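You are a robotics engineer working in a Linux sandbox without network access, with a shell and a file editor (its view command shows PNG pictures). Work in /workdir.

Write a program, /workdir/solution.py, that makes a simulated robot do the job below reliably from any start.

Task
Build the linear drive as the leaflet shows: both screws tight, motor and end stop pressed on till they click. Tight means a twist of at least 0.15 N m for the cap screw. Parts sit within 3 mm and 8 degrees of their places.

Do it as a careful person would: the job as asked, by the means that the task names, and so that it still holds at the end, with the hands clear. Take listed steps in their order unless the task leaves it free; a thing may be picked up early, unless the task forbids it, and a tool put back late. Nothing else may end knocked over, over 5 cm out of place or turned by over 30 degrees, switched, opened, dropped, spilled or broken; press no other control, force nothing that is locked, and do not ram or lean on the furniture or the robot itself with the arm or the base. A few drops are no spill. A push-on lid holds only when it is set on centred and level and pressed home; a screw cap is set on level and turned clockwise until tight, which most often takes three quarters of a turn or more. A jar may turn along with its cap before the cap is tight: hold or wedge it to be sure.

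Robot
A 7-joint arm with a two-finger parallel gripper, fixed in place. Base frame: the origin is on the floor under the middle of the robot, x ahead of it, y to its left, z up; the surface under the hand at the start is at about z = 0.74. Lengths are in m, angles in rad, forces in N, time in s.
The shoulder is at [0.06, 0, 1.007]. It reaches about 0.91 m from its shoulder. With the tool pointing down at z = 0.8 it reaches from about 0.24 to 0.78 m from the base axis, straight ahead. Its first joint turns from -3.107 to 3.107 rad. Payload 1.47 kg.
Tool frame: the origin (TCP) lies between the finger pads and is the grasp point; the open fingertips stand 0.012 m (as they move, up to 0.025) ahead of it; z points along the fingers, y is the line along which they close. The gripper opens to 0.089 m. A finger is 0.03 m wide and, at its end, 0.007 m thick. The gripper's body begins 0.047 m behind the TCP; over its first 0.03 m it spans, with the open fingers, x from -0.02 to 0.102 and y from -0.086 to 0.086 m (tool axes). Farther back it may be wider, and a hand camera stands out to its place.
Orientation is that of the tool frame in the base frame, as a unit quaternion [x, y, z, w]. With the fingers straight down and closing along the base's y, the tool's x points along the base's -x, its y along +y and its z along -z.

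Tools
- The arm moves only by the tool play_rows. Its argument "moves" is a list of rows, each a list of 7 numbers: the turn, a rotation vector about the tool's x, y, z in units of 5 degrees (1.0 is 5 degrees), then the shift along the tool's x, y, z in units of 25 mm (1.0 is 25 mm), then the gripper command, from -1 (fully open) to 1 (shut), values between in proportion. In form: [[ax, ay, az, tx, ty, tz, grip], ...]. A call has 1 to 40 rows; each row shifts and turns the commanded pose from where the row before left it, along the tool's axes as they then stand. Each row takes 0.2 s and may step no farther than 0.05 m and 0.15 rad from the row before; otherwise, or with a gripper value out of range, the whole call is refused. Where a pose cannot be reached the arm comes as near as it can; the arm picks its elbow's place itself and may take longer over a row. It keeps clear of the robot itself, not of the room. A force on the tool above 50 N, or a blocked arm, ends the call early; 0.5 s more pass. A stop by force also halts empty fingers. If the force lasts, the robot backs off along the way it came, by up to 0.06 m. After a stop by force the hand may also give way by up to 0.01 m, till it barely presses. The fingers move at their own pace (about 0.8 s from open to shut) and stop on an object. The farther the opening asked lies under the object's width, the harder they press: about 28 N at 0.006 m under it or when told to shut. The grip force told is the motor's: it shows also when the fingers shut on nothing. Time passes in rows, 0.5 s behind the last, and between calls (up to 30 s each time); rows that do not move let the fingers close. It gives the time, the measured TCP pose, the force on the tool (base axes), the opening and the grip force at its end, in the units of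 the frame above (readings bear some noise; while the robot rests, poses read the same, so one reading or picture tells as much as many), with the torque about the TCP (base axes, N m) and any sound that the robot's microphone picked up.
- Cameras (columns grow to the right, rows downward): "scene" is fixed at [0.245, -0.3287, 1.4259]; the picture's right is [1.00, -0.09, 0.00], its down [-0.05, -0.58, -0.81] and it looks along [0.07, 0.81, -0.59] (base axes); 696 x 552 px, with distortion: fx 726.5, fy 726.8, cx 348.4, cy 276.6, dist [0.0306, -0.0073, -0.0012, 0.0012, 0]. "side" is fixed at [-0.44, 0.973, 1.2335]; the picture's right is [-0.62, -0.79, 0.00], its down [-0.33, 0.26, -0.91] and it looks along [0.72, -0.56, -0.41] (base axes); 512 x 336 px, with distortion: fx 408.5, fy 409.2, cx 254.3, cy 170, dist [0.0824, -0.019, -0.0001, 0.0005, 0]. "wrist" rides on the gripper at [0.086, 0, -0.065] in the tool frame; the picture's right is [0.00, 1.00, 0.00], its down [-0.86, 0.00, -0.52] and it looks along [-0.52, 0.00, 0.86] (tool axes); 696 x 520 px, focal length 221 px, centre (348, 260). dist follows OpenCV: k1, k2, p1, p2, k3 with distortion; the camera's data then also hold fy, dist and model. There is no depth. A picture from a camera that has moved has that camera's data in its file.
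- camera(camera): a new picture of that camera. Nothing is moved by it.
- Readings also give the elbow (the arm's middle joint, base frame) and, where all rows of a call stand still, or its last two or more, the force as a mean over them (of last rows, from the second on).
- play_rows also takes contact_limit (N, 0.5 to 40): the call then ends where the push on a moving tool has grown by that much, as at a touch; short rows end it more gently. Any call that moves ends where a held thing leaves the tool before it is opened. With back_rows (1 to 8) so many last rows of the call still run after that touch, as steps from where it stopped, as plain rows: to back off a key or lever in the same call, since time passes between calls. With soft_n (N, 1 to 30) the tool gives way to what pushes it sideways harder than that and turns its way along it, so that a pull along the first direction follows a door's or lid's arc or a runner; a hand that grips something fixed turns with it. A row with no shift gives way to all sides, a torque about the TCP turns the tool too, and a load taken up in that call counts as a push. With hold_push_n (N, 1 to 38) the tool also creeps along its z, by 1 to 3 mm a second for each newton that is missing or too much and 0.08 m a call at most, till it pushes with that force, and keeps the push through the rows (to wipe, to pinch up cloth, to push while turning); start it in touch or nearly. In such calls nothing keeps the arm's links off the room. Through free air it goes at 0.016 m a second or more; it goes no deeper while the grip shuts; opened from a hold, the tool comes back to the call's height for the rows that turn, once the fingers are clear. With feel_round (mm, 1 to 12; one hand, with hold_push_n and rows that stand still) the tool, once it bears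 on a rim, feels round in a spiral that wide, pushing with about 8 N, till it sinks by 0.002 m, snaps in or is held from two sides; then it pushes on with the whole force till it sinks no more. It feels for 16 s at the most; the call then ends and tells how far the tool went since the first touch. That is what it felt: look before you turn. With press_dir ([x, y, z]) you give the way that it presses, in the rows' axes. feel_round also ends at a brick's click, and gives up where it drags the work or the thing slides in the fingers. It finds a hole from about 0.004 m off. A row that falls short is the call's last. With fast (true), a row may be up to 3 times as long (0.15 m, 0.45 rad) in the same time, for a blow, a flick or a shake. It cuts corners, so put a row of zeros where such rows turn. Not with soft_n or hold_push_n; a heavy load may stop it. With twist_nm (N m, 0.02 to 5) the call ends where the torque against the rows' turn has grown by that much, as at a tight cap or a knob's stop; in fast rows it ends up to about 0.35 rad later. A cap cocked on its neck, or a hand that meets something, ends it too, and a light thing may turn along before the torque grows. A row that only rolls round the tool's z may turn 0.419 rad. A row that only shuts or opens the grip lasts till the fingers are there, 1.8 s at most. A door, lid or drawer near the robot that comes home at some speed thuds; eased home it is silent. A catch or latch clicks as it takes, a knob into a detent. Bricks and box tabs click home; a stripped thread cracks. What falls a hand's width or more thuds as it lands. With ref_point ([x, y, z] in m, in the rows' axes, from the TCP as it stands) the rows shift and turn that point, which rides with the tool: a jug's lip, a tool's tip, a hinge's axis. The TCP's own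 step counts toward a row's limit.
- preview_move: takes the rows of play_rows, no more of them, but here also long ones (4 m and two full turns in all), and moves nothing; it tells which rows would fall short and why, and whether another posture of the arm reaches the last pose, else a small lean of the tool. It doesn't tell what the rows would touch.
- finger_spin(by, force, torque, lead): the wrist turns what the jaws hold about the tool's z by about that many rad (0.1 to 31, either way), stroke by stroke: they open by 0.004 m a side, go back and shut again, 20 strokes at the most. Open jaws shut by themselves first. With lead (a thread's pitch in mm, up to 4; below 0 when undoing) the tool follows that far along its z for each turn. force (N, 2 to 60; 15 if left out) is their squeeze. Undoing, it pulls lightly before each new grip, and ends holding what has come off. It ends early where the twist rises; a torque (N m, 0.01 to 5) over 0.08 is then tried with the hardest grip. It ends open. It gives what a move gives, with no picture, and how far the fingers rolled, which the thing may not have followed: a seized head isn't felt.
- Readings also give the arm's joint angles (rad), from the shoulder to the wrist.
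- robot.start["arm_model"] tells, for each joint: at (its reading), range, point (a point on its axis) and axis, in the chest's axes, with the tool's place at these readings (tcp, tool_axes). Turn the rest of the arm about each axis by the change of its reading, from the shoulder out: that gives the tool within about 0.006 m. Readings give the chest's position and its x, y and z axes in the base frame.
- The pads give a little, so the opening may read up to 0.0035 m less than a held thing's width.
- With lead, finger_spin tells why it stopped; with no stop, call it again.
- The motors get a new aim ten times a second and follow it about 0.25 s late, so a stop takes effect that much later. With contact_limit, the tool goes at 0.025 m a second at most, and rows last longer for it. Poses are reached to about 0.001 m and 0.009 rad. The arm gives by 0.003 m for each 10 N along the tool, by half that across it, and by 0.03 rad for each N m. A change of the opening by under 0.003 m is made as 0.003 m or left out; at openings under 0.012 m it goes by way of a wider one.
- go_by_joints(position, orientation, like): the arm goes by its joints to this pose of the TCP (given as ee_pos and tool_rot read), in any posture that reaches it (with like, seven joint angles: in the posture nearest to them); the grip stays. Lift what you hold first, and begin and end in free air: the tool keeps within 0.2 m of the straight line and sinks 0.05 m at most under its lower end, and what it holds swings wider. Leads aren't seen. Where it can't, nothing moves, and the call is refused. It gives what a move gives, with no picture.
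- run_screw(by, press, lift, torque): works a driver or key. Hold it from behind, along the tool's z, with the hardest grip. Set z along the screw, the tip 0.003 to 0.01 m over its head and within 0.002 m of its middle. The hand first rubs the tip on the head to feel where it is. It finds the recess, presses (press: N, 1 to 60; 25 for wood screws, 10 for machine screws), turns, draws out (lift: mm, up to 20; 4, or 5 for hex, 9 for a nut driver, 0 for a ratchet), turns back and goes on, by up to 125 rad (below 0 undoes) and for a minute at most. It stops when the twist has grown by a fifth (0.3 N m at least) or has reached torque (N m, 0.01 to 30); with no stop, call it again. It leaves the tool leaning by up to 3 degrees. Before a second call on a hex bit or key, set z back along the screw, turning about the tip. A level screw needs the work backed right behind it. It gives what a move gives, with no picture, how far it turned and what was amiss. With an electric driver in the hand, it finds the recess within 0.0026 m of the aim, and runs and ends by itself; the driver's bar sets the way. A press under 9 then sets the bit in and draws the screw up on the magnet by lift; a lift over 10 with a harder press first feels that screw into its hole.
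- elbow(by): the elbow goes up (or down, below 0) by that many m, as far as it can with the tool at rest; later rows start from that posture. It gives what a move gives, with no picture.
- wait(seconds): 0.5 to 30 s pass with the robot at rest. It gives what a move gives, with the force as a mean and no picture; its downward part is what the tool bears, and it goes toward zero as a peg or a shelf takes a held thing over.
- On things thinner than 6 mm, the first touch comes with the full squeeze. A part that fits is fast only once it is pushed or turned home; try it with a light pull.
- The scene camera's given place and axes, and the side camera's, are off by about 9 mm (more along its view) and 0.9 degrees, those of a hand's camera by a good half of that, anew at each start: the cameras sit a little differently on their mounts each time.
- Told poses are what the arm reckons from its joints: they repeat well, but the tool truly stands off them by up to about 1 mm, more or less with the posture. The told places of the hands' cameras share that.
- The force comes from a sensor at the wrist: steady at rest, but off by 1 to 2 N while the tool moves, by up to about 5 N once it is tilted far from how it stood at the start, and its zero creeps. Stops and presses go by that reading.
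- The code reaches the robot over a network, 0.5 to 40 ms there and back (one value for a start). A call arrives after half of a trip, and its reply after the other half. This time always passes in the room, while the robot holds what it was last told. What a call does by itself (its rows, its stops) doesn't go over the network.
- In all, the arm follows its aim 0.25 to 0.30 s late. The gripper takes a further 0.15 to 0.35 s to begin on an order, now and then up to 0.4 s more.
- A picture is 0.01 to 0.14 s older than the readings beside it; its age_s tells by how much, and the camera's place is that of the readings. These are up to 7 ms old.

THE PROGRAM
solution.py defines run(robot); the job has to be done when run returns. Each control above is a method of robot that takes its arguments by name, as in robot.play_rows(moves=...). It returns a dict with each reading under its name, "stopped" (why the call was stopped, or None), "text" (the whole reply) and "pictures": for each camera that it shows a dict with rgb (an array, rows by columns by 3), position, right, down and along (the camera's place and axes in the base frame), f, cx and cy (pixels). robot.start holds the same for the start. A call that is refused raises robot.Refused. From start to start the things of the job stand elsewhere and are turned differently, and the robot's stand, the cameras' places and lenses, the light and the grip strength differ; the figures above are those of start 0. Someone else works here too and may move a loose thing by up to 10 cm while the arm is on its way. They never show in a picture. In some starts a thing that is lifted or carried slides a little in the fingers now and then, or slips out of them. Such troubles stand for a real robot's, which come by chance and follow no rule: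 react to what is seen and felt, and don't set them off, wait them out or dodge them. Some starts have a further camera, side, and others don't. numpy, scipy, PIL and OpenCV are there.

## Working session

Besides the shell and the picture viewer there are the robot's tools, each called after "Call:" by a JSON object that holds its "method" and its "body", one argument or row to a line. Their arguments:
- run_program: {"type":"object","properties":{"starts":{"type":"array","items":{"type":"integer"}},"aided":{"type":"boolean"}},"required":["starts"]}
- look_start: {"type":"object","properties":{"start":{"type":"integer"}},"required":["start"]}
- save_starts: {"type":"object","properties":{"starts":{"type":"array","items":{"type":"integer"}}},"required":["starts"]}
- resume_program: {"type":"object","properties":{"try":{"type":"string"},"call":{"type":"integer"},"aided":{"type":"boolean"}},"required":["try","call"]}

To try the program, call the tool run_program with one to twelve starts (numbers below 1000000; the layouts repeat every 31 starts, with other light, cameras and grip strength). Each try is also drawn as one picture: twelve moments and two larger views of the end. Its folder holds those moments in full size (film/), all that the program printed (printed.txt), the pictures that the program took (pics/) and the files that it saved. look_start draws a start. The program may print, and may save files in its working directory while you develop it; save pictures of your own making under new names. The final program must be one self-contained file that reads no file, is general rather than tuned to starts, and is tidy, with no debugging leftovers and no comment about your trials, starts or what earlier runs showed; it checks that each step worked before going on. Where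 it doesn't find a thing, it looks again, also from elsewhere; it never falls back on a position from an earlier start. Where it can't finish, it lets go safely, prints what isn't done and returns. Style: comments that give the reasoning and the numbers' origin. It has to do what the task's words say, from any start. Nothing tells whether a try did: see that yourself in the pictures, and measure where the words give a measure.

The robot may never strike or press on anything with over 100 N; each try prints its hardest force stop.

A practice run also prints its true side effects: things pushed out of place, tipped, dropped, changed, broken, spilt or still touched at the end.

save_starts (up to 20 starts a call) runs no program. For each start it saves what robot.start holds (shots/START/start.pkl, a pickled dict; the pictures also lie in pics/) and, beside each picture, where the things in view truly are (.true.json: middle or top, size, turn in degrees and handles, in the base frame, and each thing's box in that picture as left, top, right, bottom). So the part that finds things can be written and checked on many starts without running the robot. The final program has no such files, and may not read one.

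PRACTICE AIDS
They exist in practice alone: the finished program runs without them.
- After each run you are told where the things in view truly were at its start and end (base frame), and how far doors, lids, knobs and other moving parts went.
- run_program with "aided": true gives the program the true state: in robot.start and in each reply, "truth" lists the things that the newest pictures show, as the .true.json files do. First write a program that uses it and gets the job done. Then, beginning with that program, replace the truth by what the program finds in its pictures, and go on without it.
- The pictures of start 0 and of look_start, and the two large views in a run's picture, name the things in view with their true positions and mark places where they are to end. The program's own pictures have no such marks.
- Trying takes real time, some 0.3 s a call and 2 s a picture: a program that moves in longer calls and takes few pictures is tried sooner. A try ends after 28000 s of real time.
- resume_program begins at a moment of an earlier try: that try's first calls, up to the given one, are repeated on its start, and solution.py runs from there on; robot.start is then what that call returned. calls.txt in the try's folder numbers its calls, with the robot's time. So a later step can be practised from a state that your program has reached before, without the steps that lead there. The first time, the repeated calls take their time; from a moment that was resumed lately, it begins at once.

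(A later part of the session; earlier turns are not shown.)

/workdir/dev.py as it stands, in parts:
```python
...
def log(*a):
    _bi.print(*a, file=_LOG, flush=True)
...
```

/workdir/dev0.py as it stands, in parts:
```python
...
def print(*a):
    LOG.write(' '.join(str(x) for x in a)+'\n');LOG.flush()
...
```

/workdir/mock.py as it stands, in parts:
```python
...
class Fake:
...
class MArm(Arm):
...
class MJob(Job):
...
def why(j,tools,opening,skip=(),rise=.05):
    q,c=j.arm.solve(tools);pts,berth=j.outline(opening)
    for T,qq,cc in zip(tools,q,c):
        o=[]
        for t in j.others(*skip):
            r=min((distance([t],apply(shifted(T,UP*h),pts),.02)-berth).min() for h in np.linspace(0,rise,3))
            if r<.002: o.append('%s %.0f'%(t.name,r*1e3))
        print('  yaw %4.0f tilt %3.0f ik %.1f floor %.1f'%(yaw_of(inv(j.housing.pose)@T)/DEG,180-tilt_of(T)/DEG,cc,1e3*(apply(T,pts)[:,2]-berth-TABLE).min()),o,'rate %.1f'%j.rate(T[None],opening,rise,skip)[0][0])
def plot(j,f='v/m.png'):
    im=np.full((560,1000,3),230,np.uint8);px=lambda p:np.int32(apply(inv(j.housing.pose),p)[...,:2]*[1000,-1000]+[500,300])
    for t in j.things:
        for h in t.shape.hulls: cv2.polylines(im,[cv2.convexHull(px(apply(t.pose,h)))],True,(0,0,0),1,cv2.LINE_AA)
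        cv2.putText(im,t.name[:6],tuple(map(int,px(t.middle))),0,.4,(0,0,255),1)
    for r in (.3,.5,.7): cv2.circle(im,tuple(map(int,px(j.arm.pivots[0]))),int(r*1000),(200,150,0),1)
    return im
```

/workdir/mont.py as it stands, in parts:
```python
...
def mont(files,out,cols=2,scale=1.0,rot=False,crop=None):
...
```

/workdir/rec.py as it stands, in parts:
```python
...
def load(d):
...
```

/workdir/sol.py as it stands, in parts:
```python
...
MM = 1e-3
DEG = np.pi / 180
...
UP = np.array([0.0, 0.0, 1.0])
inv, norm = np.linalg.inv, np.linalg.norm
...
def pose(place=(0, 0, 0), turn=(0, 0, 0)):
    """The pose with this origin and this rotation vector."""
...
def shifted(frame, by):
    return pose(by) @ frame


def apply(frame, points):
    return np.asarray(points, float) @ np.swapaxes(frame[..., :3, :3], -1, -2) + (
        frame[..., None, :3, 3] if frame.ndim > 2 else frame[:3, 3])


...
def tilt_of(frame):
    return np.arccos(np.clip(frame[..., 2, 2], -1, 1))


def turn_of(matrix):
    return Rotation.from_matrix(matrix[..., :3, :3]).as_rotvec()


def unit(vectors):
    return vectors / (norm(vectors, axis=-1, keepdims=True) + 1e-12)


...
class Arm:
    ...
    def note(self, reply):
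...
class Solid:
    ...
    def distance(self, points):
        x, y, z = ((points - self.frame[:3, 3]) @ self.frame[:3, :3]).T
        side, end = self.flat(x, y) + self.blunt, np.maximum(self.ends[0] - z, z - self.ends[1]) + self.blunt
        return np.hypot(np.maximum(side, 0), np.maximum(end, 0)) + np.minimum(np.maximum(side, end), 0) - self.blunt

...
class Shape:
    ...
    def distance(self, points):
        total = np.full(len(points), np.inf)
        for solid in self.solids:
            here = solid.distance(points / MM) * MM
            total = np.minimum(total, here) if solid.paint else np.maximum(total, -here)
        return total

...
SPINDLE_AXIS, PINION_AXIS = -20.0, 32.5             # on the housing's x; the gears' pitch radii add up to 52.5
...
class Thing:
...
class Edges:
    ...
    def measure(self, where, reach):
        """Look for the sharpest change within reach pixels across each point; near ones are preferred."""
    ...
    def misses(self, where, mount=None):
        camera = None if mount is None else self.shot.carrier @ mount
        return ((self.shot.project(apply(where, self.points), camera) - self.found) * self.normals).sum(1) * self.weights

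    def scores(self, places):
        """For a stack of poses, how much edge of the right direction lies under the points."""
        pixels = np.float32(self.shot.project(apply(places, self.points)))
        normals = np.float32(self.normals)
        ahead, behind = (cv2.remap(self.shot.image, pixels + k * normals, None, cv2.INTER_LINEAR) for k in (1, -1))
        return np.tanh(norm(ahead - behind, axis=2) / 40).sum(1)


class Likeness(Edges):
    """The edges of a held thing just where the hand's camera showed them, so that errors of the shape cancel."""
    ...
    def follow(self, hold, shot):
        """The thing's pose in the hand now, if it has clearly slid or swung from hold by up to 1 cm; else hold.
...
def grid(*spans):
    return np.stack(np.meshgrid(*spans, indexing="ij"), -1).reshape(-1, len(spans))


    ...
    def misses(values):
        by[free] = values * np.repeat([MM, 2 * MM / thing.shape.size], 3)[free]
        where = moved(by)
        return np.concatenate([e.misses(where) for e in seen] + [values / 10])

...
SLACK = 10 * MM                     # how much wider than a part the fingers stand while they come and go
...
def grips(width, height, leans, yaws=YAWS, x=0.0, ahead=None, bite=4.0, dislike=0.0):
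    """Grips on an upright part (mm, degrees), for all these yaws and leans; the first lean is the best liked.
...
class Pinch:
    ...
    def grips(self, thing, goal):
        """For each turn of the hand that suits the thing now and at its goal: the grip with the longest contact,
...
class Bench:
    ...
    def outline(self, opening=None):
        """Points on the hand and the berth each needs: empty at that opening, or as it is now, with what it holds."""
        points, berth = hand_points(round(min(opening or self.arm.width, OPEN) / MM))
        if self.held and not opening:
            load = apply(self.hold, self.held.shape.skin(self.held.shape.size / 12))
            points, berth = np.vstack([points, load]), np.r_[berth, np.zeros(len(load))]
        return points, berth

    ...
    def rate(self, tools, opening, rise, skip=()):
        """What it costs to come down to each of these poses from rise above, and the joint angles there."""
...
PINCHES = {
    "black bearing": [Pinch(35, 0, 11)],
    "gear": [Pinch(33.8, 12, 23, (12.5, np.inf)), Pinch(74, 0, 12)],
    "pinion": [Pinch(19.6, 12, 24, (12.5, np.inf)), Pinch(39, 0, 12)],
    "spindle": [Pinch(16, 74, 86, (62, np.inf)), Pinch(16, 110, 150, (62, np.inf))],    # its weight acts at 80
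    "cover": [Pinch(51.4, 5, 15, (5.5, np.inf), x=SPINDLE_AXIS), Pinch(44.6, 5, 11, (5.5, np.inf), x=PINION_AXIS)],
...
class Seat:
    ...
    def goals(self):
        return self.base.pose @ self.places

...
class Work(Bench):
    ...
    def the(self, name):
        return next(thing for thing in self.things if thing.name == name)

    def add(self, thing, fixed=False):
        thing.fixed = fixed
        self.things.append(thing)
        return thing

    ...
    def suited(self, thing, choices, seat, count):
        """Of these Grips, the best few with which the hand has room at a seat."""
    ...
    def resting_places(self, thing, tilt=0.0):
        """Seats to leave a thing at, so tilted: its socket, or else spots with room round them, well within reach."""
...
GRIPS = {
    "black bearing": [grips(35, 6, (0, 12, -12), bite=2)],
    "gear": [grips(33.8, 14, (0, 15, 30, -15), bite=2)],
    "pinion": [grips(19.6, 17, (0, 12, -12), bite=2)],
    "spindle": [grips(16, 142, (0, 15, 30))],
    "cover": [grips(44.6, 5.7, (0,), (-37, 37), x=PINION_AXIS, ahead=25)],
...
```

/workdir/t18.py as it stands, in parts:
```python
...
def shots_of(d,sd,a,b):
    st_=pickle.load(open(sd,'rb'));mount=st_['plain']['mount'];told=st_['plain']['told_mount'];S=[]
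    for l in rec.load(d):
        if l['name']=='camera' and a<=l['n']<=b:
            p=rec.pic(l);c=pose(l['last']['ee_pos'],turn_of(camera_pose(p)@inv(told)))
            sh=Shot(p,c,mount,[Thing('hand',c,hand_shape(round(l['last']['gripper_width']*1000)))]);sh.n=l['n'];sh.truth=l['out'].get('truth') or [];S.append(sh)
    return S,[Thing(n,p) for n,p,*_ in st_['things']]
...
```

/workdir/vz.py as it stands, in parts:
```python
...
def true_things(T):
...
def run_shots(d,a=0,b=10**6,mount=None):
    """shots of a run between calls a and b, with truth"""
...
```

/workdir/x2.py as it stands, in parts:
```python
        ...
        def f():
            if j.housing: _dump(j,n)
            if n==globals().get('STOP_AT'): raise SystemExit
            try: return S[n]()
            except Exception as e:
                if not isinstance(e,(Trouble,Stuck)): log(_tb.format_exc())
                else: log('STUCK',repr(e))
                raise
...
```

```bash
cd /workdir; python lg.py 035 | sed 's/  */ /g' | awk '!(/closely cover|found cover|LOOK AGAIN cover|CLEAR WAY cover|no room for the cover/ && c++>8)' | cut -c1-150 | head -170
```

```text
== 035_start105
237 320s INSTALL cover
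 CLEAR WAY cover
 !! 237 320s clear_way Trouble('the hand has no room for the cover')
 237 320s LOOK AGAIN cover [0.1709 0.7576 0.7477] lastfit 0.76 208 (0.9 -0.4 -0.3|-0 tilt 0/0)
 closely cover 1.82 [0.1708 0.7578 0.7477]
 258 348s found cover [0.1708 0.7578 0.7477] (0.8 -0.2 -0.3|-0 tilt 0/0)
 CLEAR WAY cover
 !! 258 348s clear_way Trouble('the hand has no room for the cover')
 258 348s LOOK AGAIN cover [0.1708 0.7578 0.7477] lastfit 0.85 1168 (0.8 -0.2 -0.3|-0 tilt 0/0)
 closely cover 1.78 [0.1709 0.7578 0.7477]
END 479 972.9 cpu 564 MB 297
== 035_start107
222 297s INSTALL cover
 SHIFT cover
 !! 227 314s pick Trouble('the cover is not where it was')
 SHIFT cover
 259 392s hold err (0.8 0.2 -0.1|-0 tilt 3/3) SLID [-0.0049 -0. 1.5104] -2.7
 289 438s hold err (-0.4 -0.9 0.1|0 tilt 4/4) SLID [0.9707 0. 1.4871] 3.6
 474 718s tight (-0.8 -0.1 0.5|0 tilt 0/0)
 555 859s tight (-0.4 -0.3 0.5|0 tilt 0/0)
580 898s INSTALL orange bearing
 609 944s LOOK AGAIN orange bearing [0.29 0.6014 0.802 ] lastfit 0.80 283 (0.0 0.4 -5.0|0 tilt 0/2)
 closely orange bearing 1.33 [0.2896 0.6013 0.808 ]
 626 964s found orange bearing [0.2896 0.6013 0.808 ] (-0.4 0.3 1.0|0 tilt 0/2)
 inspect False 0.76 seat (0.2 0.8 -5.0|0 tilt 0/2)
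 645 998s hold err (4.4 -2.5 0.6|0 tilt 2/3) SLID [1.3396 0. 0.5951] 1.4
 651 1003s hold err (3.9 -1.7 5.7|0 tilt 2/21) SLID [-3.2038 0. -3.7145] 1.4
 663 1019s hold err (3.7 -1.3 4.4|0 tilt 1/14) SLID [ 0.6583 -0. 0.8548] -0.7
 669 1024s hold err (3.9 -2.1 4.7|0 tilt 1/15)
 673 1028s hold err (4.7 -2.6 4.4|0 tilt 0/14)
 680 1035s hold err (4.4 -2.1 4.6|0 tilt 0/14)
 687 1041s hold err (4.8 -2.3 4.8|0 tilt 0/14)
 691 1046s hold err (4.2 -2.0 4.2|0 tilt 0/14)
 698 1052s hold err (4.8 -2.5 4.6|0 tilt 0/14)
 705 1060s hold err (5.0 -2.6 3.5|0 tilt 1/13) SLID [1.036 0. 0.6252] 0.7
 712 1067s hold err (4.5 -2.2 2.9|0 tilt 0/12)
 719 1074s hold err (4.1 -2.0 3.8|0 tilt 1/16) SLID [-0.4481 0. -0.7197] 0.7
 726 1082s hold err (4.5 -2.6 3.4|0 tilt 0/14)
 733 1089s hold err (4.3 -2.6 4.4|0 tilt 0/14)
 !! 734 1090s insert Trouble("the orange bearing won't go home")
 PUT ASIDE orange bearing
 !! 734 1090s put_aside Stuck('there is no room to set the orange bearing down')
 PUT ASIDE orange bearing
 !! 734 1090s put_aside Stuck('there is no room to set the orange bearing down')
END 737 1100.0 cpu 213 MB 297
== 035_start110
232 316s INSTALL cover
 SHIFT cover
 454 654s tight (0.3 0.5 0.5|0 tilt 0/0)
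 536 799s tight (0.4 -1.1 0.5|0 tilt 0/0)
655 983s INSTALL half nut
 seam 0.0 [2.0, -178.0] housing -90
760 1140s INSTALL end stop
 777 1163s hold err (-0.0 2.2 -0.4|0 tilt 0/0)
END 789 1180.2 cpu 144 MB 298
== 035_start112
 closely screw 1.73 [0.416 0.137 0.7505]
178 245s INSTALL pinion
 STRAYED carriage (58.8 12.4 -0.3|0 tilt 0/0)
 !! 183 252s pick Trouble('the carriage has been moved')
 183 252s LOOK AGAIN carriage [0.5378 0.2764 0.7567] lastfit 0.86 202 (58.8 12.4 -0.3|0 tilt 0/0)
 closely carriage 1.61 [0.4785 0.2643 0.7567]
 202 273s found carriage [0.4785 0.2643 0.7567] (-0.5 0.3 -0.3|-2 tilt 0/0)
279 376s INSTALL cover
 SHIFT cover
 492 710s tight (-0.1 1.2 0.5|0 tilt 0/0)
 592 884s tight (-0.6 -0.0 0.5|0 tilt 0/0)
711 1065s INSTALL half nut
 seam -3.5 [-4.0, 176.0] housing -90
 seam 1.0 [-1.0, 179.0] housing -90
763 1157s INSTALL carriage
 !! 779 1181s travel Trouble('a part has slipped out of the fingers')
 780 1182s LOOK AGAIN carriage [0.4786 0.2649 0.8927] lastfit 0.42 126 (-0.4 0.9 135.7|4 tilt 0/0)
 closely carriage 1.52 [0.4775 0.2652 0.7567]
 793 1199s found carriage [0.4775 0.2652 0.7567] (-0.5 0.2 -0.3|3 tilt 0/0)
859 1297s INSTALL end stop
END 890 1338.4 cpu 179 MB 297
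== 035_start113
241 322s INSTALL cover
 SHIFT cover
 293 396s hold err (-0.2 -1.3 -0.7|-0 tilt 3/3) SLID [ 0.7164 -0. 2.5186] 2.9
 338 448s inserted h 0.6 lean -2 guide (0.1 0.9 -0.1|-0 tilt 0/0) calls 65
 509 705s tight (-0.4 0.6 0.5|0 tilt 0/0)
406 536s INSTALL key
 517 721s hold err (0.0 -0.1 0.5|-0 tilt 1/1) SLID [ 0.0285 -0. 5.2499] 0.0
 563 791s hold err (-0.1 -1.6 2.4|0 tilt 2/2) SLID [ 3.3073 -0. 2.4605] 1.9
 573 806s hold err (1.1 -1.6 2.2|0 tilt 2/2)
 583 821s hold err (0.5 -1.2 2.1|0 tilt 2/2)
 593 837s hold err (1.1 -1.1 2.1|0 tilt 2/3)
 602 853s hold err (0.7 -4.4 4.0|-0 tilt 6/4) SLID [7.7222 0. 2.75 ] 4.3
 !! REFUSED play_rows 0 0 from [1.14, 0.429, -0.002, 1.593, -0.002, 1.114, 2.625] row 1 steps farther than a row can; nothing moved
Traceback (most recent call last):
 File "solution.py", line 2091, in f
 File "solution.py", line 1768, in screws
 File "solution.py", line 1993, in g
 File "solution.py", line 1608, in install
 File "solution.py", line 1993, in g
 File "solution.py", line 1329, in persist
 File "solution.py", line 1602, in attempt
 File "solution.py", line 1765, in tighten_all
 File "solution.py", line 1993, in g
 File "solution.py", line 1816, in tighten
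 File "solution.py", line 1788, in roll
 File "solution.py", line 2037, in _play
 File "solution.py", line 167, in play
 File "solution.py", line 1964, in call
END 730 983.6 cpu 110 MB 297
== 035_start115
 closely screw 1.55 [ 0.4219 -0.0026 0.7574]
262 355s INSTALL cover
 SHIFT cover
385 536s INSTALL key
 445 632s hold err (5.3 7.9 -4.6|-0 tilt 9/2) SLID [-15.7635 0. 7.8861] -9.4
 !! REFUSED play_rows 0 0 from [0.731, 0.365, -0.33, 1.735, 0.133, 1.065, 2.527] row 1 steps farther than a row can; nothing moved
Traceback (most recent call last):
 File "solution.py", line 2091, in f
 File "solution.py", line 1768, in screws
 File "solution.py", line 1993, in g
 File "solution.py", line 1608, in install
 File "solution.py", line 1993, in g
 File "solution.py", line 1329, in persist
 File "solution.py", line 1602, in attempt
 File "solution.py", line 1765, in tighten_all
 File "solution.py", line 1993, in g
 File "solution.py", line 1816, in tighten
 File "solution.py", line 1788, in roll
 File "solution.py", line 2037, in _play
 File "solution.py", line 167, in play
 File "solution.py", line 1964, in call
END 538 728.8 cpu 125 MB 299
== 035_start117
248 330s INSTALL cover
 SHIFT cover
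```

```bash
cd /workdir; python lg.py 035 | sed 's/  */ /g' | awk '/035_start117/{p=1} /035_start122/{p=0} /035_start123/{p=1} p' | cut -c1-150 | head -90; cat >> mock.py <<'EOF'
def from_state(f):
    s=pickle.load(open(f,'rb'));n=int(f.split('start')[1].split('/')[0])%31;j=MJob(Fake(n));j.arm=MArm(j.robot);j.out=[];j.things=[]
    for nm,p,fx,c in s['things']: j.add(Thing(nm,p),fx).checked=c
    j.housing,j.guide=j.things[s['housing']],j.things[s['guide']];j.built=[j.things[i] for i in s['built']];j.__dict__.update(s['plain']);j.arm.note(s['last']);return j
EOF
grep STEP runs/035_start105/log.txt runs/035_start122/log.txt | tail -12
```

```text
== 035_start117
248 330s INSTALL cover
 SHIFT cover
314 432s INSTALL screw
 !! 331 457s travel Trouble('a part has slipped out of the fingers')
 332 458s LOOK AGAIN screw [0.5116 0.4314 0.8161] lastfit 0.80 55 (213.6 95.4 66.1|0 tilt 0/0)
 closely screw 0.50 [0.5194 0.4242 0.7873]
 closely screw 0.87 [0.4691 0.4986 0.7975]
 closely screw 0.80 [0.482 0.4858 0.7948]
 closely screw 0.71 [0.5082 0.3984 0.7831]
 closely screw 0.56 [0.5176 0.441 0.79 ]
 closely screw 1.18 [0.511 0.3809 0.7555]
 465 661s found screw [0.511 0.3809 0.7555] (0.0 0.9 0.5|0 tilt 0/0)
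 !! 476 686s travel Trouble('a part has slipped out of the fingers')
 477 687s LOOK AGAIN screw [0.4124 0.3486 0.7961] lastfit 0.87 55 (-98.6 -31.4 41.1|0 tilt 0/0)
 closely screw 1.66 [0.3248 0.3144 0.7467]
 497 708s found screw [0.3248 0.3144 0.7467] (-0.2 0.4 1.7|0 tilt 74/75)
 !! 508 726s pick Trouble('the fingers met something on their way to the screw')
 508 726s LOOK AGAIN screw [0.5105 0.3812 0.7555] lastfit 0.92 62 (-0.5 1.2 0.5|0 tilt 0/0)
 closely screw 1.38 [0.5111 0.381 0.7555]
 521 740s found screw [0.5111 0.381 0.7555] (0.1 1.0 0.5|0 tilt 0/0)
562 792s INSTALL screw
 SHIFT screw
 589 828s LOOK AGAIN screw [0.2193 0.4736 0.7511] lastfit 0.20 37 (0.3 -0.4 1.1|0 tilt 0/0)
 closely screw 1.77 [0.2185 0.4747 0.7505]
 601 840s found screw [0.2185 0.4747 0.7505] (-0.5 0.7 0.5|0 tilt 0/0)
 718 1032s tight (-0.5 0.6 0.5|0 tilt 0/0)
621 867s INSTALL key
 801 1177s hold err (-0.3 -0.0 -0.1|0 tilt 0/0) SLID [-0.001 0. 3.75 ] -0.0
 809 1190s tight (-1.4 1.1 0.5|0 tilt 0/0)
 !! 813 1202s travel Trouble('a part has slipped out of the fingers')
 814 1203s LOOK AGAIN key [0.5311 0.2806 0.8193] lastfit 0.80 304 (152.1 -180.4 -44.7|-41 tilt 0/0)
 closely key 1.67 [0.4817 0.3369 0.7516]
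 835 1227s found key [0.4817 0.3369 0.7516] (-0.3 -0.1 -0.4|0 tilt 90/90)
 SHIFT key
 861 1284s LOOK AGAIN key [0.2033 0.4902 0.7515] lastfit 0.82 105 (-0.7 2.2 2.5|0 tilt 90/90)
 closely key 1.85 [0.2035 0.4889 0.749 ]
 873 1298s found key [0.2035 0.4889 0.749 ] (-0.5 0.9 -0.0|0 tilt 90/90)
 SHIFT key
 900 1348s LOOK AGAIN key [0.2046 0.4899 0.7489] lastfit 0.87 108 (0.6 -0.1 -0.1|-0 tilt 90/90)
 closely key 1.91 [0.204 0.4902 0.7491]
 913 1364s found key [0.204 0.4902 0.7491] (0.0 0.2 0.1|-0 tilt 90/90)
 SHIFT key
 940 1410s LOOK AGAIN key [0.2041 0.4901 0.7491] lastfit 0.83 106 (0.1 0.1 0.1|-0 tilt 90/90)
 closely key 1.86 [0.2036 0.49 0.7487]
 952 1424s found key [0.2036 0.49 0.7487] (-0.4 0.0 -0.3|-0 tilt 89/90)
 SHIFT key
 978 1470s LOOK AGAIN key [0.2039 0.4898 0.7485] lastfit 0.96 105 (-0.1 0.8 -0.5|-0 tilt 89/90)
 closely key 1.83 [0.2035 0.4899 0.7491]
 989 1483s found key [0.2035 0.4899 0.7491] (-0.5 0.9 0.1|-0 tilt 90/90)
 SHIFT key
 1011 1526s LOOK AGAIN key [0.204 0.4895 0.7493] lastfit 0.73 116 (0.0 0.5 0.3|-0 tilt 90/90)
 closely key 1.88 [0.2038 0.4895 0.749 ]
 1023 1541s found key [0.2038 0.4895 0.749 ] (-0.2 0.5 0.0|-0 tilt 90/90)
 SHIFT key
 1053 1604s LOOK AGAIN key [0.601 0.2404 0.7985] lastfit 0.71 103 (1.0 0.4 0.5|0 tilt 0/0)
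 closely key 1.59 [0.6003 0.2405 0.798 ]
 1068 1621s found key [0.6005 0.2405 0.798 ] (0.5 0.5 -0.0|0 tilt 0/0)
1102 1673s INSTALL orange bearing
 1131 1723s LOOK AGAIN orange bearing [0.4304 0.4605 0.802 ] lastfit 0.76 330 (-0.6 0.5 -5.0|0 tilt 0/2)
 closely orange bearing 1.30 [0.4307 0.4607 0.808 ]
 1148 1742s found orange bearing [0.4307 0.4607 0.808 ] (-0.3 0.7 1.0|0 tilt 0/2)
 inspect False 0.75 seat (-0.2 0.3 -5.0|0 tilt 0/2)
 1167 1777s hold err (3.5 -3.7 1.5|0 tilt 0/2)
 1171 1781s hold err (3.6 -3.2 0.9|0 tilt 0/3)
 1182 1797s hold err (3.6 -3.1 1.4|0 tilt 0/3)
 1189 1803s hold err (3.1 -3.1 1.3|0 tilt 0/8)
 1193 1807s hold err (3.5 -2.5 0.8|0 tilt 0/8)
 1200 1814s hold err (2.8 -2.7 1.1|0 tilt 0/8)
 1207 1820s hold err (3.5 -3.0 1.1|0 tilt 0/6)
 1214 1827s hold err (3.3 -3.1 2.3|0 tilt 1/8) SLID [-0.2273 -0. -0.5566] 0.7
 1221 1834s hold err (2.9 -3.0 2.2|0 tilt 0/7)
 1228 1841s hold err (3.6 -3.4 1.7|0 tilt 0/7)
 1234 1847s hold err (3.6 -2.9 1.4|0 tilt 0/7)
 1241 1853s hold err (4.2 -3.3 1.3|0 tilt 7/12) SLID [ 2.4334 -0. -0.9579] 7.2
 1248 1860s hold err (4.7 -3.4 0.0|0 tilt 0/5)
 1255 1867s hold err (4.5 -3.6 -0.1|0 tilt 0/5)
 !! 1256 1868s insert Trouble("the orange bearing won't go home")
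 PUT ASIDE orange bearing
 !! 1256 1868s put_aside Stuck('there is no room to set the orange bearing down')
 PUT ASIDE orange bearing
 !! 1256 1868s put_aside Stuck('there is no room to set the orange bearing down')
END 1259 1878.7 cpu 373 MB 300
== 035_start123
 closely screw 0.00 [0.0228 0.6633 0.7617]
 closely screw 0.77 [0.2419 0.6565 0.7511]
 closely screw 0.94 [0.092 0.4032 0.7523]
 closely screw 0.98 [0.3902 0.3979 0.7558]
 closely screw 0.91 [0.0925 0.4069 0.7465]
 closely screw 0.77 [0.2428 0.6558 0.7498]
runs/035_start105/log.txt:STEP 86 the black bearing
runs/035_start105/log.txt:STEP 125 the gears
runs/035_start105/log.txt:STEP 187 the spindle
runs/035_start105/log.txt:STEP 237 the cover
runs/035_start122/log.txt:STEP 107 the black bearing
runs/035_start122/log.txt:STEP 136 the gears
runs/035_start122/log.txt:STEP 201 the spindle
runs/035_start122/log.txt:STEP 253 the cover
```

```bash
cd /workdir; cat > t26.py <<'EOF'
from mock import *
for f in ('runs/035_start105/state_237.pkl','runs/035_start122/state_253.pkl'):
    j=from_state(f);c=j.the('cover');print(c.pose[:3,3],tilt_of(c.pose)/DEG)
    seats=j.resting_places(c,0.0);print([apply(inv(j.housing.pose),s.base.pose[:3,3]) for s in seats])
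    ch=[p.grips(c,seats[0].goals[0]) for p in PINCHES['cover']];print([len(g.tools) for g in ch])
    for g in ch:
        if len(g.tools):
            cost=j.rate(c.pose@g.tools,g.width+SLACK,.05,[c])[0];print(np.isfinite(cost).sum(),np.sort(cost)[:5])
    seat=j.seat(0,0,46.7,8,[0],threaded=True);print(j.suited(c,GRIPS['cover'],seat,6) and 'suited')
    g=GRIPS['cover'][0];why(j,seat.goals[0]@g.tools,g.width+SLACK,[c],seat.rise)
    print(j.the('spindle').pose[:3,2])
    cv2.imwrite('v/m.png',plot(j))
EOF
python t26.py
```

```text
[0.171 0.758 0.74 ] 0.0
[array([-0.32, -0.14,  0.  ]), array([-0.14, -0.16,  0.  ]), array([0.44, 0.04, 0.  ]), array([-0.38, -0.14,  0.  ]), array([-0.36, -0.08,  0.  ]), array([0.4, 0.1, 0. ])]
[854, 184]
230 [0. 0. 0. 0. 0.]
9 [0.029 0.029 0.029 0.227 0.227]
[]
  yaw  -37 tilt   0 ik 0.0 floor 54.0 ['spindle -1'] rate inf
  yaw   37 tilt   0 ik 0.0 floor 54.0 ['spindle -1'] rate inf
[0.02 0.   1.  ]
[0.642 0.484 0.74 ] 0.0
[array([ 0.44, -0.06,  0.  ]), array([-0.2 , -0.12,  0.  ]), array([0.44, 0.02, 0.  ]), array([-0.22, -0.06,  0.  ]), array([0.42, 0.08, 0.  ]), array([-0.32,  0.04,  0.  ])]
[854, 184]
246 [0. 0. 0. 0. 0.]
9 [0.166 0.166 0.166 0.172 0.172]
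[]
  yaw  -37 tilt   0 ik 0.0 floor 54.0 ['spindle -0'] rate inf
  yaw   37 tilt   0 ik 0.0 floor 54.0 ['spindle -1'] rate inf
[ 0.005 -0.019  1.   ]
```

```bash
cd /workdir; cat > t27.py <<'EOF'
from mock import *
j=from_state('runs/035_start105/state_237.pkl');c=j.the('cover');sp=j.the('spindle');sp.pose=pose(sp.pose[:3,3])
seat=j.seat(0,0,46.7,8,[0],threaded=True);pts,berth=j.outline(.0446+SLACK)
for ahead in (22,25,27):
  o=[]
  for yaw in (25,30,33,37,41,45,50,55,60):
    T=seat.goals[0]@grips(44.6,5.7,(0,),(yaw,),x=PINION_AXIS,ahead=ahead).tools[0]
    r=min((distance([sp],apply(shifted(T,UP*h),pts),.02)-berth).min() for h in np.linspace(0,seat.rise,20))
    cv=Thing('cover',seat.goals[0]);p2,_=j.outline(.0446+SLACK)
    r2=min(distance([cv],apply(T,j.outline(w)[0])[apply(T,j.outline(w)[0])[:,2]>.793],.02).min() if 0 else (np.hypot(*(apply(inv(cv.pose)@T,j.outline(w)[0])[apply(inv(cv.pose)@T,j.outline(w)[0])[:,2]<.0155][:,:2]-[-.02,0]).T).min()-.0257) for w in (.0446,.0546))
    o.append('%d: %.1f/%.1f'%(yaw,r*1e3,r2*1e3))
  print(ahead,*o)
EOF
python t27.py
```

```text
22 25: -6.5/12.9 30: -2.7/10.8 33: -0.4/9.3 37: -0.7/7.3 41: -2.1/4.9 45: -3.3/2.5 50: -5.0/-0.5 55: -6.5/-3.3 60: -7.7/-5.8
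25 25: -6.8/15.9 30: -2.6/13.8 33: -0.3/12.3 37: 2.2/10.3 41: 0.8/7.9 45: -0.7/5.5 50: -2.4/2.4 55: -3.9/-0.4 60: -5.6/-3.1
27 25: -6.5/17.9 30: -2.7/15.8 33: -0.4/14.3 37: 2.7/12.3 41: 2.7/9.9 45: 1.2/7.5 50: -0.6/4.4 55: -2.1/1.5 60: -4.1/-1.3
```

```bash
cd /workdir; for s in 107 117 110 112 131; do awk '/INSTALL orange/{p=1} /INSTALL ring|inspect/{if(p)print;p=0} p' runs/035_start$s/log.txt | sed 's/  */ /g' | cut -c1-150 | head -6; grep ' spindle (' runs/035_start$s/log.txt | tail -1; done; cat rec.py; python - <<'EOF'
import rec,numpy as np
np.set_printoptions(precision=4,suppress=True,linewidth=200)
for d,a,b in (('035_start107',598,609),('035_start117',1120,1131)):
  for l in rec.load(d):
    if a<=l['n']<=b and l['name']!='camera':
        o=l['out'];print(l['n'],len(l['kw'].get('moves',[])),l['kw'].get('contact_limit'),o['ee_pos'],o['ft_force'],o['gripper_width'],(o['stopped'] or '')[:90])
EOF
```

```text
580 898s INSTALL orange bearing
 580 898s pick orange bearing [0.0005 0.5764 0.746 ] w 42 lean -46 cost 0.3
 picked w 0.0419 F 27 err (0.6 -0.1 -0.0|0 tilt 0/0) share 0.57
 598 921s hold err (0.1 0.1 0.3|0 tilt 0/0) 
 605 936s inserted h 5.0 lean -46 guide (0.2 -0.5 -0.6|0 tilt 0/0)
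 609 944s LOOK AGAIN orange bearing [0.29 0.6014 0.802 ] lastfit 0.80 283 (0.0 0.4 -5.0|0 tilt 0/2)
    spindle (-0.3 -0.7 -0.0|0 tilt 1/1)
1102 1673s INSTALL orange bearing
 1102 1673s pick orange bearing [0.2463 0.7196 0.746 ] w 42 lean -38 cost 0.3
 picked w 0.0422 F 28 err (-0.7 0.6 0.0|0 tilt 0/0) share 0.52
 1120 1700s hold err (-0.4 0.2 0.1|0 tilt 1/1) 
 1127 1715s inserted h 5.2 lean -38 guide (-1.1 -0.1 -0.6|-1 tilt 0/0)
 1131 1723s LOOK AGAIN orange bearing [0.4304 0.4605 0.802 ] lastfit 0.76 330 (-0.6 0.5 -5.0|0 tilt 0/2)
    spindle (-0.2 0.5 -0.0|0 tilt 1/1)
562 840s INSTALL orange bearing
 562 840s pick orange bearing [0.6586 0.2832 0.746 ] w 42 lean -46 cost 0.3
 picked w 0.0420 F 28 err (-0.4 -0.2 -0.0|0 tilt 0/0) share 0.52
 582 864s hold err (0.5 0.4 0.1|0 tilt 0/0) 
 586 877s inserted h 4.4 lean -46 guide (-0.2 -0.1 -0.6|-0 tilt 0/0)
 inspect True 0.59 seat (0.2 -0.2 -4.0|0 tilt 0/3)
    spindle (-0.1 -0.1 1.0|0 tilt 0/0)
616 917s INSTALL orange bearing
 616 917s pick orange bearing [0.5847 0.3688 0.746 ] w 42 lean -46 cost 0.3
 picked w 0.0416 F 28 err (-0.9 0.2 0.0|0 tilt 0/0) share 0.54
 635 940s hold err (-0.1 -0.1 -0.6|0 tilt 0/0) 
 643 956s inserted h 2.8 lean -46 guide (-0.4 0.6 -0.6|0 tilt 0/0)
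 inspect True 0.37 seat (-0.5 0.6 0.0|0 tilt 0/0)
    spindle (-0.8 0.7 1.0|0 tilt 0/0)
669 1045s INSTALL orange bearing
 669 1045s pick orange bearing [0.1243 0.461 0.746 ] w 42 lean -46 cost 0.3
 picked w 0.0416 F 27 err (0.8 -0.0 0.0|0 tilt 0/0) share 0.48
 688 1068s hold err (1.0 -0.0 -1.1|0 tilt 0/0) SLID [0.8576 0. 0.4735] 0.7
 698 1086s inserted h 3.0 lean -46 guide (0.5 -0.2 -0.6|-1 tilt 0/0)
 inspect True 0.36 seat (-0.0 -0.4 0.0|0 tilt 0/0)
    spindle (-0.2 1.0 -0.0|0 tilt 1/1)
import pickle,cv2,numpy as np,glob,os
np.set_printoptions(precision=4,suppress=True,linewidth=200)
def load(d):
    L=[];f=open(f'/workdir/runs/{d}/rec.pkl','rb')
    try:
        while 1: L.append(pickle.load(f))
    except (EOFError,pickle.UnpicklingError): pass
    files=sorted(glob.glob(f'/workdir/runs/{d}/pics/*.png'),key=lambda f:int(os.path.basename(f).split('_')[0]));files=[f for f in files if int(os.path.basename(f).split('_')[0])>0]
    cams=[l for l in L if l['name']=='camera']
    for l,f in zip(cams[::-1],files[::-1]): l['file']=f
    return L
def shots(d,tag=None): return [l for l in load(d) if l['name']=='camera' and (tag is None or l['tag'].startswith(tag))]
def pic(l):
    p=dict(next(iter(l['out']['pictures'].values())));p['rgb']=cv2.imread(l['file'])[...,::-1].copy();return p
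599 2 12 [0.2813, 0.6013, 0.9702] [-0.6, 0.3, -1.5] 0.0419 
600 26 4 [0.2833, 0.6028, 0.8488] [-0.9, 0.1, -1.5] 0.0419 
601 2 6 [0.2834, 0.6026, 0.8478] [-1.0, 0.2, -1.5] 0.0419 
602 2 6 [0.2825, 0.6023, 0.848] [-0.9, 0.5, -1.8] 0.0419 
603 2 6 [0.2836, 0.6025, 0.848] [-0.6, -0.1, -1.6] 0.0419 
604 2 6 [0.2836, 0.6026, 0.8477] [-0.8, -0.3, -1.5] 0.0419 
605 21 3 [0.2832, 0.6029, 0.8321] [-0.7, 0.7, -0.6] 0.0419 stopped in row 20: the force on the tool changed by as much as was asked; the commanded po
606 2 None [0.2834, 0.6022, 0.8322] [-0.6, 0.0, -0.9] 0.0518 
608 32 8 [0.2843, 0.6018, 0.9861] [-1.0, 0.0, -1.1] 0.0518 
1121 2 12 [0.4308, 0.461, 0.9702] [-0.8, -0.6, -0.1] 0.0422 
1122 2 12 [0.4304, 0.4602, 0.9705] [-0.8, -0.5, -0.1] 0.0422 
1123 2 12 [0.4304, 0.4603, 0.9704] [-0.9, -0.5, -0.3] 0.0422 
1124 26 4 [0.431, 0.4585, 0.8477] [-0.9, -0.4, 0.0] 0.0422 
1125 2 6 [0.4323, 0.4583, 0.8477] [-0.9, -0.4, -0.2] 0.0422 
1126 2 6 [0.4322, 0.4582, 0.8476] [-0.8, -0.5, -0.2] 0.0422 
1127 21 3 [0.4327, 0.4582, 0.8316] [-0.2, -0.5, 1.0] 0.0422 stopped in row 19: the force on the tool changed by as much as was asked; the commanded po
1128 2 None [0.4317, 0.4585, 0.8314] [-0.7, -0.6, 0.6] 0.052 
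1130 32 8 [0.4315, 0.4587, 0.9859] [-0.9, -0.4, 0.2] 0.052 
```

```bash
cd /workdir; awk '/INSTALL key/{p=1} /REFUSED/{p=0} p' runs/035_start115/log.txt | sed 's/  */ /g' | cut -c1-150; awk '/ tight /{p=1} /REFUSED/{p=0} p' runs/035_start113/log.txt | sed 's/  */ /g' | cut -c1-150; cat > t28.py <<'EOF'
from t18 import *
S,TH=shots_of('035_start115','runs/035_start115/state_385.pkl',385,460)
print([s.n for s in S])
ims=[np.uint8(s.image[130:520,228:468,::-1].clip(0,255)) for s in S]
for s in S:
    k=[t for t in s.truth if 'key' in t['name']][0];print(s.n,apply(inv(s.carrier),k['centre'])*1e3,k['tilt'],(180-tilt_of(s.carrier)/DEG).round(1))
mont.mont(ims[1:11],'v/a.png',5)
EOF
python t28.py
```

```text
385 536s INSTALL key
 385 536s pick key [0.4948 0.0449 0.798 ] w 18 lean 0 cost 0.0
 picked w 0.0180 F 28 err (-0.9 -0.2 0.0|0 tilt 0/0) share 0.82
 408 570s hold err (-0.2 0.5 0.4|1 tilt 0/0) 
 stroke 414 14 from [566.3 242.9 806.4] to [566.4 242.2 801.5] yaw -54 T 0.0 
 417 582s hold err (-0.6 -0.2 -0.2|1 tilt 0/0) 
 stroke 424 14 from [566.6 242.5 801.8] to [566.4 242.1 800.7] yaw -54 T 0.0 
 427 598s hold err (-0.7 -0.8 0.3|1 tilt 1/1) 
 stroke 432 28 from [566.7 242.4 800.5] to [566.2 242.1 799.7] yaw -54 T -0.02 
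 435 614s hold err (0.1 -0.5 -0.7|0 tilt 1/1) 
 stroke 442 28 from [567. 242.2 803.1] to [567. 242.5 802.3] yaw -54 T 0.01 
 445 632s hold err (5.3 7.9 -4.6|-0 tilt 9/2) SLID [-15.7635 0. 7.8861] -9.4
 509 705s tight (-0.4 0.6 0.5|0 tilt 0/0)
 517 721s hold err (0.0 -0.1 0.5|-0 tilt 1/1) SLID [ 0.0285 -0. 5.2499] 0.0
 stroke 521 14 from [309.1 530.8 806.8] to [308.6 531.1 805.9] yaw -54 T 0.03 
 524 732s hold err (0.7 0.4 0.4|-0 tilt 0/1) 
 stroke 531 14 from [307.9 532.3 807.2] to [308.7 531.4 804.9] yaw -54 T 0.02 
 534 747s hold err (0.8 0.2 0.5|0 tilt 1/1) 
 stroke 540 14 from [308.5 532.2 806.3] to [308.8 531.2 803.9] yaw -54 T 0.03 
 543 761s hold err (-0.0 0.1 0.6|0 tilt 0/1) 
 stroke 550 14 from [308.9 530.9 804.1] to [309.1 531.4 803.2] yaw -53 T 0.03 
 553 776s hold err (0.6 -0.7 -0.0|0 tilt 0/1) 
 stroke 560 14 from [307.8 531.8 808.3] to [309.6 532.2 807.4] yaw -53 T 0.02 
 563 791s hold err (-0.1 -1.6 2.4|0 tilt 2/2) SLID [ 3.3073 -0. 2.4605] 1.9
 stroke 570 14 from [308.6 531.7 805.2] to [309.9 529.6 803.1] yaw -54 T 0.02 
 573 806s hold err (1.1 -1.6 2.2|0 tilt 2/2) 
 stroke 580 14 from [308.1 532.6 804.1] to [309.4 529.5 802.2] yaw -54 T 0.02 
 583 821s hold err (0.5 -1.2 2.1|0 tilt 2/2) 
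 stroke 590 14 from [309. 532.1 803.6] to [309.5 530.3 801.3] yaw -54 T 0.03 
 593 837s hold err (1.1 -1.1 2.1|0 tilt 2/3) 
 stroke 599 28 from [309. 532.6 807.9] to [310. 532.8 807.2] yaw -54 T 0.01 
 602 853s hold err (0.7 -4.4 4.0|-0 tilt 6/4) SLID [7.7222 0. 2.75 ] 4.3
[385, 393, 400, 408, 417, 427, 435, 445, 450, 457]
385 [-193.983 -219.049  136.752] 0 15.1
393 [ -0.41   0.65 106.8 ] 0 0.1
400 [-0.572 -0.675 57.099] 0 0.1
408 [-0.597 -0.287 57.499] 0 0.3
417 [-0.936 -0.133 56.897] 0 0.3
427 [-1.423  0.073 57.39 ] 1 0.5
435 [-0.758  0.555 56.395] 1 0.7
445 [ 2.242  0.128 61.107] 2 0.2
450 [ 1.183  0.47  60.687] 8 9.8
457 [ 1.165 -0.025 60.498] 7 9.4
```

View /workdir/v/a.png

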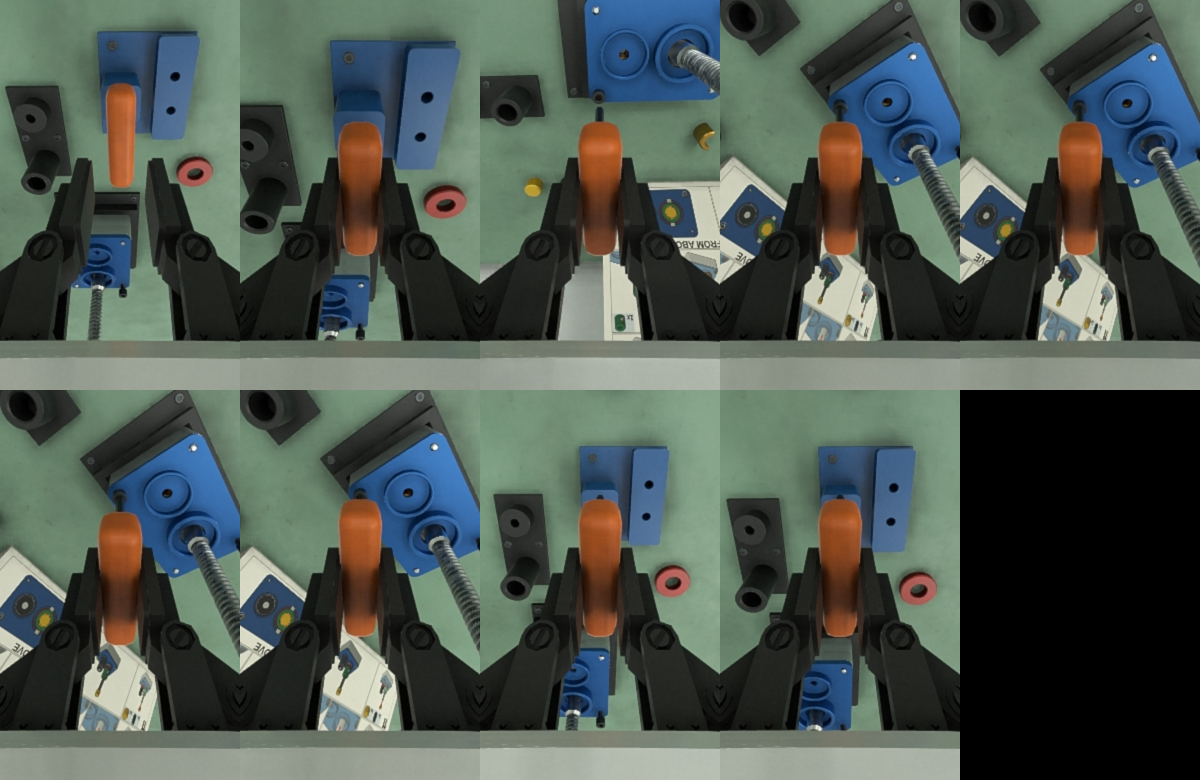

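```bash
cd /workdir; sed -n 60,80p vz.py; cat > t29.py <<'EOF'
# collect hold periods: (first shot, later shots) with truth; saved small
from vz import *
import re,os,sys
out=[]
for d in sorted(glob.glob('runs/02[568]_*')+glob.glob('runs/03[05]_*')):
    d=os.path.basename(d)
    if not os.path.exists(f'runs/{d}/log.txt'): continue
    try: S=run_shots(d)
    except Exception as e: print(d,e);continue
    L=open(f'runs/{d}/log.txt').read().split('\n');cur=None;byn={s.n:s for s in S}
    for l in L:
        m=re.match(r'  (\d+) \d+s pick ([a-z ]+) \[',l)
        if m: n0,name,cur=int(m[1]),m[2],None
        m=re.match(r'   picked w (\S+) F (\d+) err \((\S+) (\S+) (\S+)\|(\S+) tilt (\d+)/(\S+)\)',l)
        if m and m[7]=='0' and m[8] in('0','1'):
            b=[s for s in S if s.n>n0][1];T=true_things(b.truth);c=[t for t in T if t.name==name]
            if not c: continue
            t=min(c,key=lambda t:norm(t.middle-b.carrier[:3,3]));cur=dict(d=d,name=name,n0=b.n,later=[],pose=shifted(t.pose,np.array([float(m[i]) for i in(3,4,5)])*MM+t.t['centre']-t.middle),c0=apply(inv(b.carrier),t.t['centre']),mount=b.mount);out.append(cur)
        m=re.match(r'    (\d+) \d+s hold err \((\S+) (\S+) (\S+)\|(\S+) tilt (\d+)/(\d+)',l)
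        if m and cur and int(m[1]) in byn:
            s=byn[int(m[1])];c=[t for t in true_things(s.truth) if t.name==name]
            t=min(c,key=lambda t:norm(t.middle-s.carrier[:3,3]));cc=apply(inv(s.carrier),t.t['centre'])
            cur['later'].append((s.n,cc,t.t['tilt'],np.degrees(np.arccos(np.clip((s.carrier@inv(byn[cur['n0']].carrier))[2,2],-1,1)))))
pickle.dump(out,open('holds.pkl','wb'))
print(len(out),sum(len(o['later']) for o in out))
for o in out:
    p=o['c0']
    for n,c,tl,ht in o['later']:
        if norm(c-p)>2.2*MM: print(o['d'],o['name'],n,(c-p)*1e3,'tilt',tl,'hand %.0f'%ht);p=c
EOF
python t29.py 2>&1 | tail -70
```

```text
        mount=told
        for l in open(f'/workdir/runs/{d}/log.txt'):
            if 'mount [' in l:
                v=np.array(l.split('mount')[1].replace('[',' ').replace(']',' ').split(),float);mount=told@pose(v[:3]*MM,v[3:]*DEG)
    for l in L:
        if l['name']=='camera' and a<=l['n']<=b:
            p=rec.pic(l);c=pose(l['last']['ee_pos'],turn_of(camera_pose(p)@inv(told)))
            sh=Shot(p,c,mount,[Thing('hand',c,hand_shape(round(l['last']['gripper_width']*1000)))]);sh.n=l['n'];sh.truth=l['out'].get('truth') or [];out.append(sh)
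    return out
def all_truth(shots): return true_things(list({(t['name'],tuple(t['centre'])):t for s in shots for t in s.truth}.values()))
def labelled(shot,t,size=200,half=45):
    c=shot.project(t.middle);k=size/(2*half);A=np.array([[k,0,size/2-k*c[0]],[0,k,size/2-k*c[1]]])
    return np.vstack([overlay(shot,[t],size=size,half=half,dots=False),cv2.warpAffine(pal[shot.labels],A,(size,size),flags=cv2.INTER_NEAREST)])
def find(name,S,K,c,r,turns=None,top=None):
    f=Search(name,S,K,c,r,top).roughly(turns)
    if not f: return 0,None
    if f[0][1].shape.size<.1: settle(f[0][1],S,K,2*MM,spin=f[0][1].upright)
    return f[0]
def drops(d):
    F=open(f'/workdir/runs/{d}/drops.pkl','rb');out=[]
    try:
282 755
026_start3 key 385 [-0.954 -1.624 -1.34 ] tilt 0 hand 1
026_start3 key 448 [-2.289  0.307  0.232] tilt 1 hand 0
026_start3 half nut 1017 [-2.345  0.192  0.689] tilt 0 hand 0
026_start6 key 481 [-1.583 -0.626 -1.589] tilt 2 hand 0
028_start65 key 365 [-3.139  0.338  1.719] tilt 3 hand 1
028_start65 key 376 [ 3.16  -0.44   5.778] tilt 6 hand 1
028_start65 key 520 [ 0.923 -0.935 -1.783] tilt 7 hand 2
028_start65 key 595 [ 1.801  1.018 -0.812] tilt 10 hand 2
028_start68 key 445 [-1.413 -1.343 -1.113] tilt 5 hand 4
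028_start69 key 605 [-2.379  0.298 -0.209] tilt 1 hand 2
028_start69 key 729 [ 1.389 -0.04  -1.882] tilt 1 hand 1
028_start70 key 466 [ 1.343  1.188 10.703] tilt 3 hand 0
028_start70 key 491 [ 0.603 -1.484  4.398] tilt 2 hand 2
028_start75 key 497 [10.701  0.616 -9.48 ] tilt 17 hand 0
030_start93 gear 151 [ 0.283 -0.236  4.398] tilt 0 hand 0
030_start99 gear 147 [-0.453 -0.323  6.403] tilt 1 hand 0
035_start113 key 517 [1.385 0.617 5.714] tilt 1 hand 1
035_start113 key 563 [ 0.034 -0.369  4.401] tilt 2 hand 1
035_start113 key 602 [0.86  0.655 4.594] tilt 4 hand 1
035_start113 key 658 [-1.476 -1.781  0.078] tilt 2 hand 6
035_start115 key 445 [2.814 0.802 4.007] tilt 2 hand 0
035_start117 key 801 [-0.631 -0.108  3.701] tilt 0 hand 0
```

```bash
cd /workdir; cat > t30.py <<'EOF'
from vz import *
import sys,itertools
H=pickle.load(open('holds.pkl','rb'))
def follow2(s,hold,shot,PL=6,PS=4,SL=2.,SS=2.5):
    s.shot,across=shot,shot.carrier[:3,1]
    up=unit(UP-across*across[2])
    pivot=pose(apply(shot.carrier,(0,0,0.015)),turn_of(np.c_[up,np.cross(across,up),across]))
    lever=max(norm(apply(hold,s.points),axis=1).max(),0.04)
    def moved(by): return pivot@pose(by[...,:3],by[...,3:])@inv(pivot)@shot.carrier@hold
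    by=grid(np.arange(-20,9)*MM/2,np.arange(-6,7)*MM/2,[0],[0],[0],np.arange(-14,15)*MM/2/lever)
    far=abs(by[:,0])+2*abs(by[:,1])+1.7*abs(by[:,5])*lever
    sc=s.scores(moved(by))/len(s.points)-PL*far
    gain=sc.max()-sc[far<.6*MM].max()
    b=by[sc.argmax()].copy();b0=b.copy()
    free=[0,1,5];un=np.array([MM,MM,DEG]);v=b[free]/un
    def mis(v):
        b[free]=v*un;return np.r_[s.misses(moved(b)),.3*v/[5,SL,SS]]
    for reach in(2,1.5,1.5):
        mis(v);s.measure(moved(b),reach);v=least_squares(mis,v,loss='cauchy',f_scale=.3,max_nfev=10).x
    mis(v)
    return gain,inv(shot.carrier)@moved(b),v,b0[free]/un,(s.weights*(abs(s.offsets)<.6)).mean()
if __name__=='__main__':
  for d in sys.argv[2:]:
    S={s.n:s for s in run_shots(d)}
    for o in H:
        if o['d']!=d or sys.argv[1] not in('all',o['name']): continue
        b=S[o['n0']];t=Thing(o['name'],o['pose']);oth=[x for x in true_things(b.truth) if norm(x.middle-t.middle)>.006]
        L=Likeness(b,t,oth);hold=inv(b.carrier)@t.pose;c0=apply(hold,t.shape.middle);h1=h2=hold
        for n,c,tl,ht in o['later'][:45]:
            h1=L.follow(h1,S[n]);g,h,v,v0,sh=follow2(L,h2,S[n])
            e=lambda h:((apply(h,t.shape.middle)-c0)-(c-o['c0']))[[0,2]]*1e3
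            print(d[-3:],o['name'],n,len(L.points),'true',((c-o['c0'])[[0,2]]*1e3).round(1),tl,'old',e(h1).round(1),'new',e(h).round(1),'gain %.2f sh %.2f'%(g,sh),v0.round(1),v.round(1))
            if g>.05: h2=h
            if 'key' in o['name'] and n>610 and '113' in d: break
EOF
python t30.py key 035_start113 035_start115 035_start117 | cut -c1-150 | sed 's/  */ /g'
```

```text
Traceback (most recent call last):
  File "/workdir/t30.py", line 30, in <module>
    h1=L.follow(h1,S[n]);g,h,v,v0,sh=follow2(L,h2,S[n])
                                     ~~~~~~~^^^^^^^^^^^
  File "/workdir/t30.py", line 19, in follow2
    mis(v);s.measure(moved(b),reach);v=least_squares(mis,v,loss='cauchy',f_scale=.3,max_nfev=10).x
    ~~~^^^
  File "/workdir/t30.py", line 17, in mis
    b[free]=v*un;return np.r_[s.misses(moved(b)),.3*v/[5,SL,SS]]
                              ~~~~~~~~^^^^^^^^^^
  File "/workdir/sol.py", line 578, in misses
    return ((self.shot.project(apply(where, self.points), camera) - self.found) * self.normals).sum(1) * self.weights
             ~~~~~~~~~~~~~~~~~~~~~~~~~~~~~~~~~~~~~~~~~~~~~~~~~~~~~^~~~~~~~~~~~
ValueError: operands could not be broadcast together with shapes (51,2) (73,2) 
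```

```bash
cd /workdir; sed -i 's/mis(v);s.measure(moved(b),reach);v=least/b[free]=v*un;s.measure(moved(b),reach);v=least/' t30.py; python t30.py key 035_start113 035_start115 035_start117 | cut -c1-150 | sed 's/  */ /g'
```

```text
Traceback (most recent call last):
  File "/workdir/t30.py", line 30, in <module>
    h1=L.follow(h1,S[n]);g,h,v,v0,sh=follow2(L,h2,S[n])
                                     ~~~~~~~^^^^^^^^^^^
  File "/workdir/t30.py", line 19, in follow2
    b[free]=v*un;s.measure(moved(b),reach);v=least_squares(mis,v,loss='cauchy',f_scale=.3,max_nfev=10).x
                 ~~~~~~~~~^^^^^^^^^^^^^^^^
  File "/workdir/sol.py", line 565, in measure
    pixels, self.normals = self.lay(where)
                           ~~~~~~~~^^^^^^^
  File "/workdir/sol.py", line 560, in lay
    along = self.shot.project(apply(where, self.points + 0.1 * MM * self.along)) - pixels
                                           ~~~~~~~~~~~~^~~~~~~~~~~~~~~~~~~~~~~
ValueError: operands could not be broadcast together with shapes (51,3) (73,3) 
```

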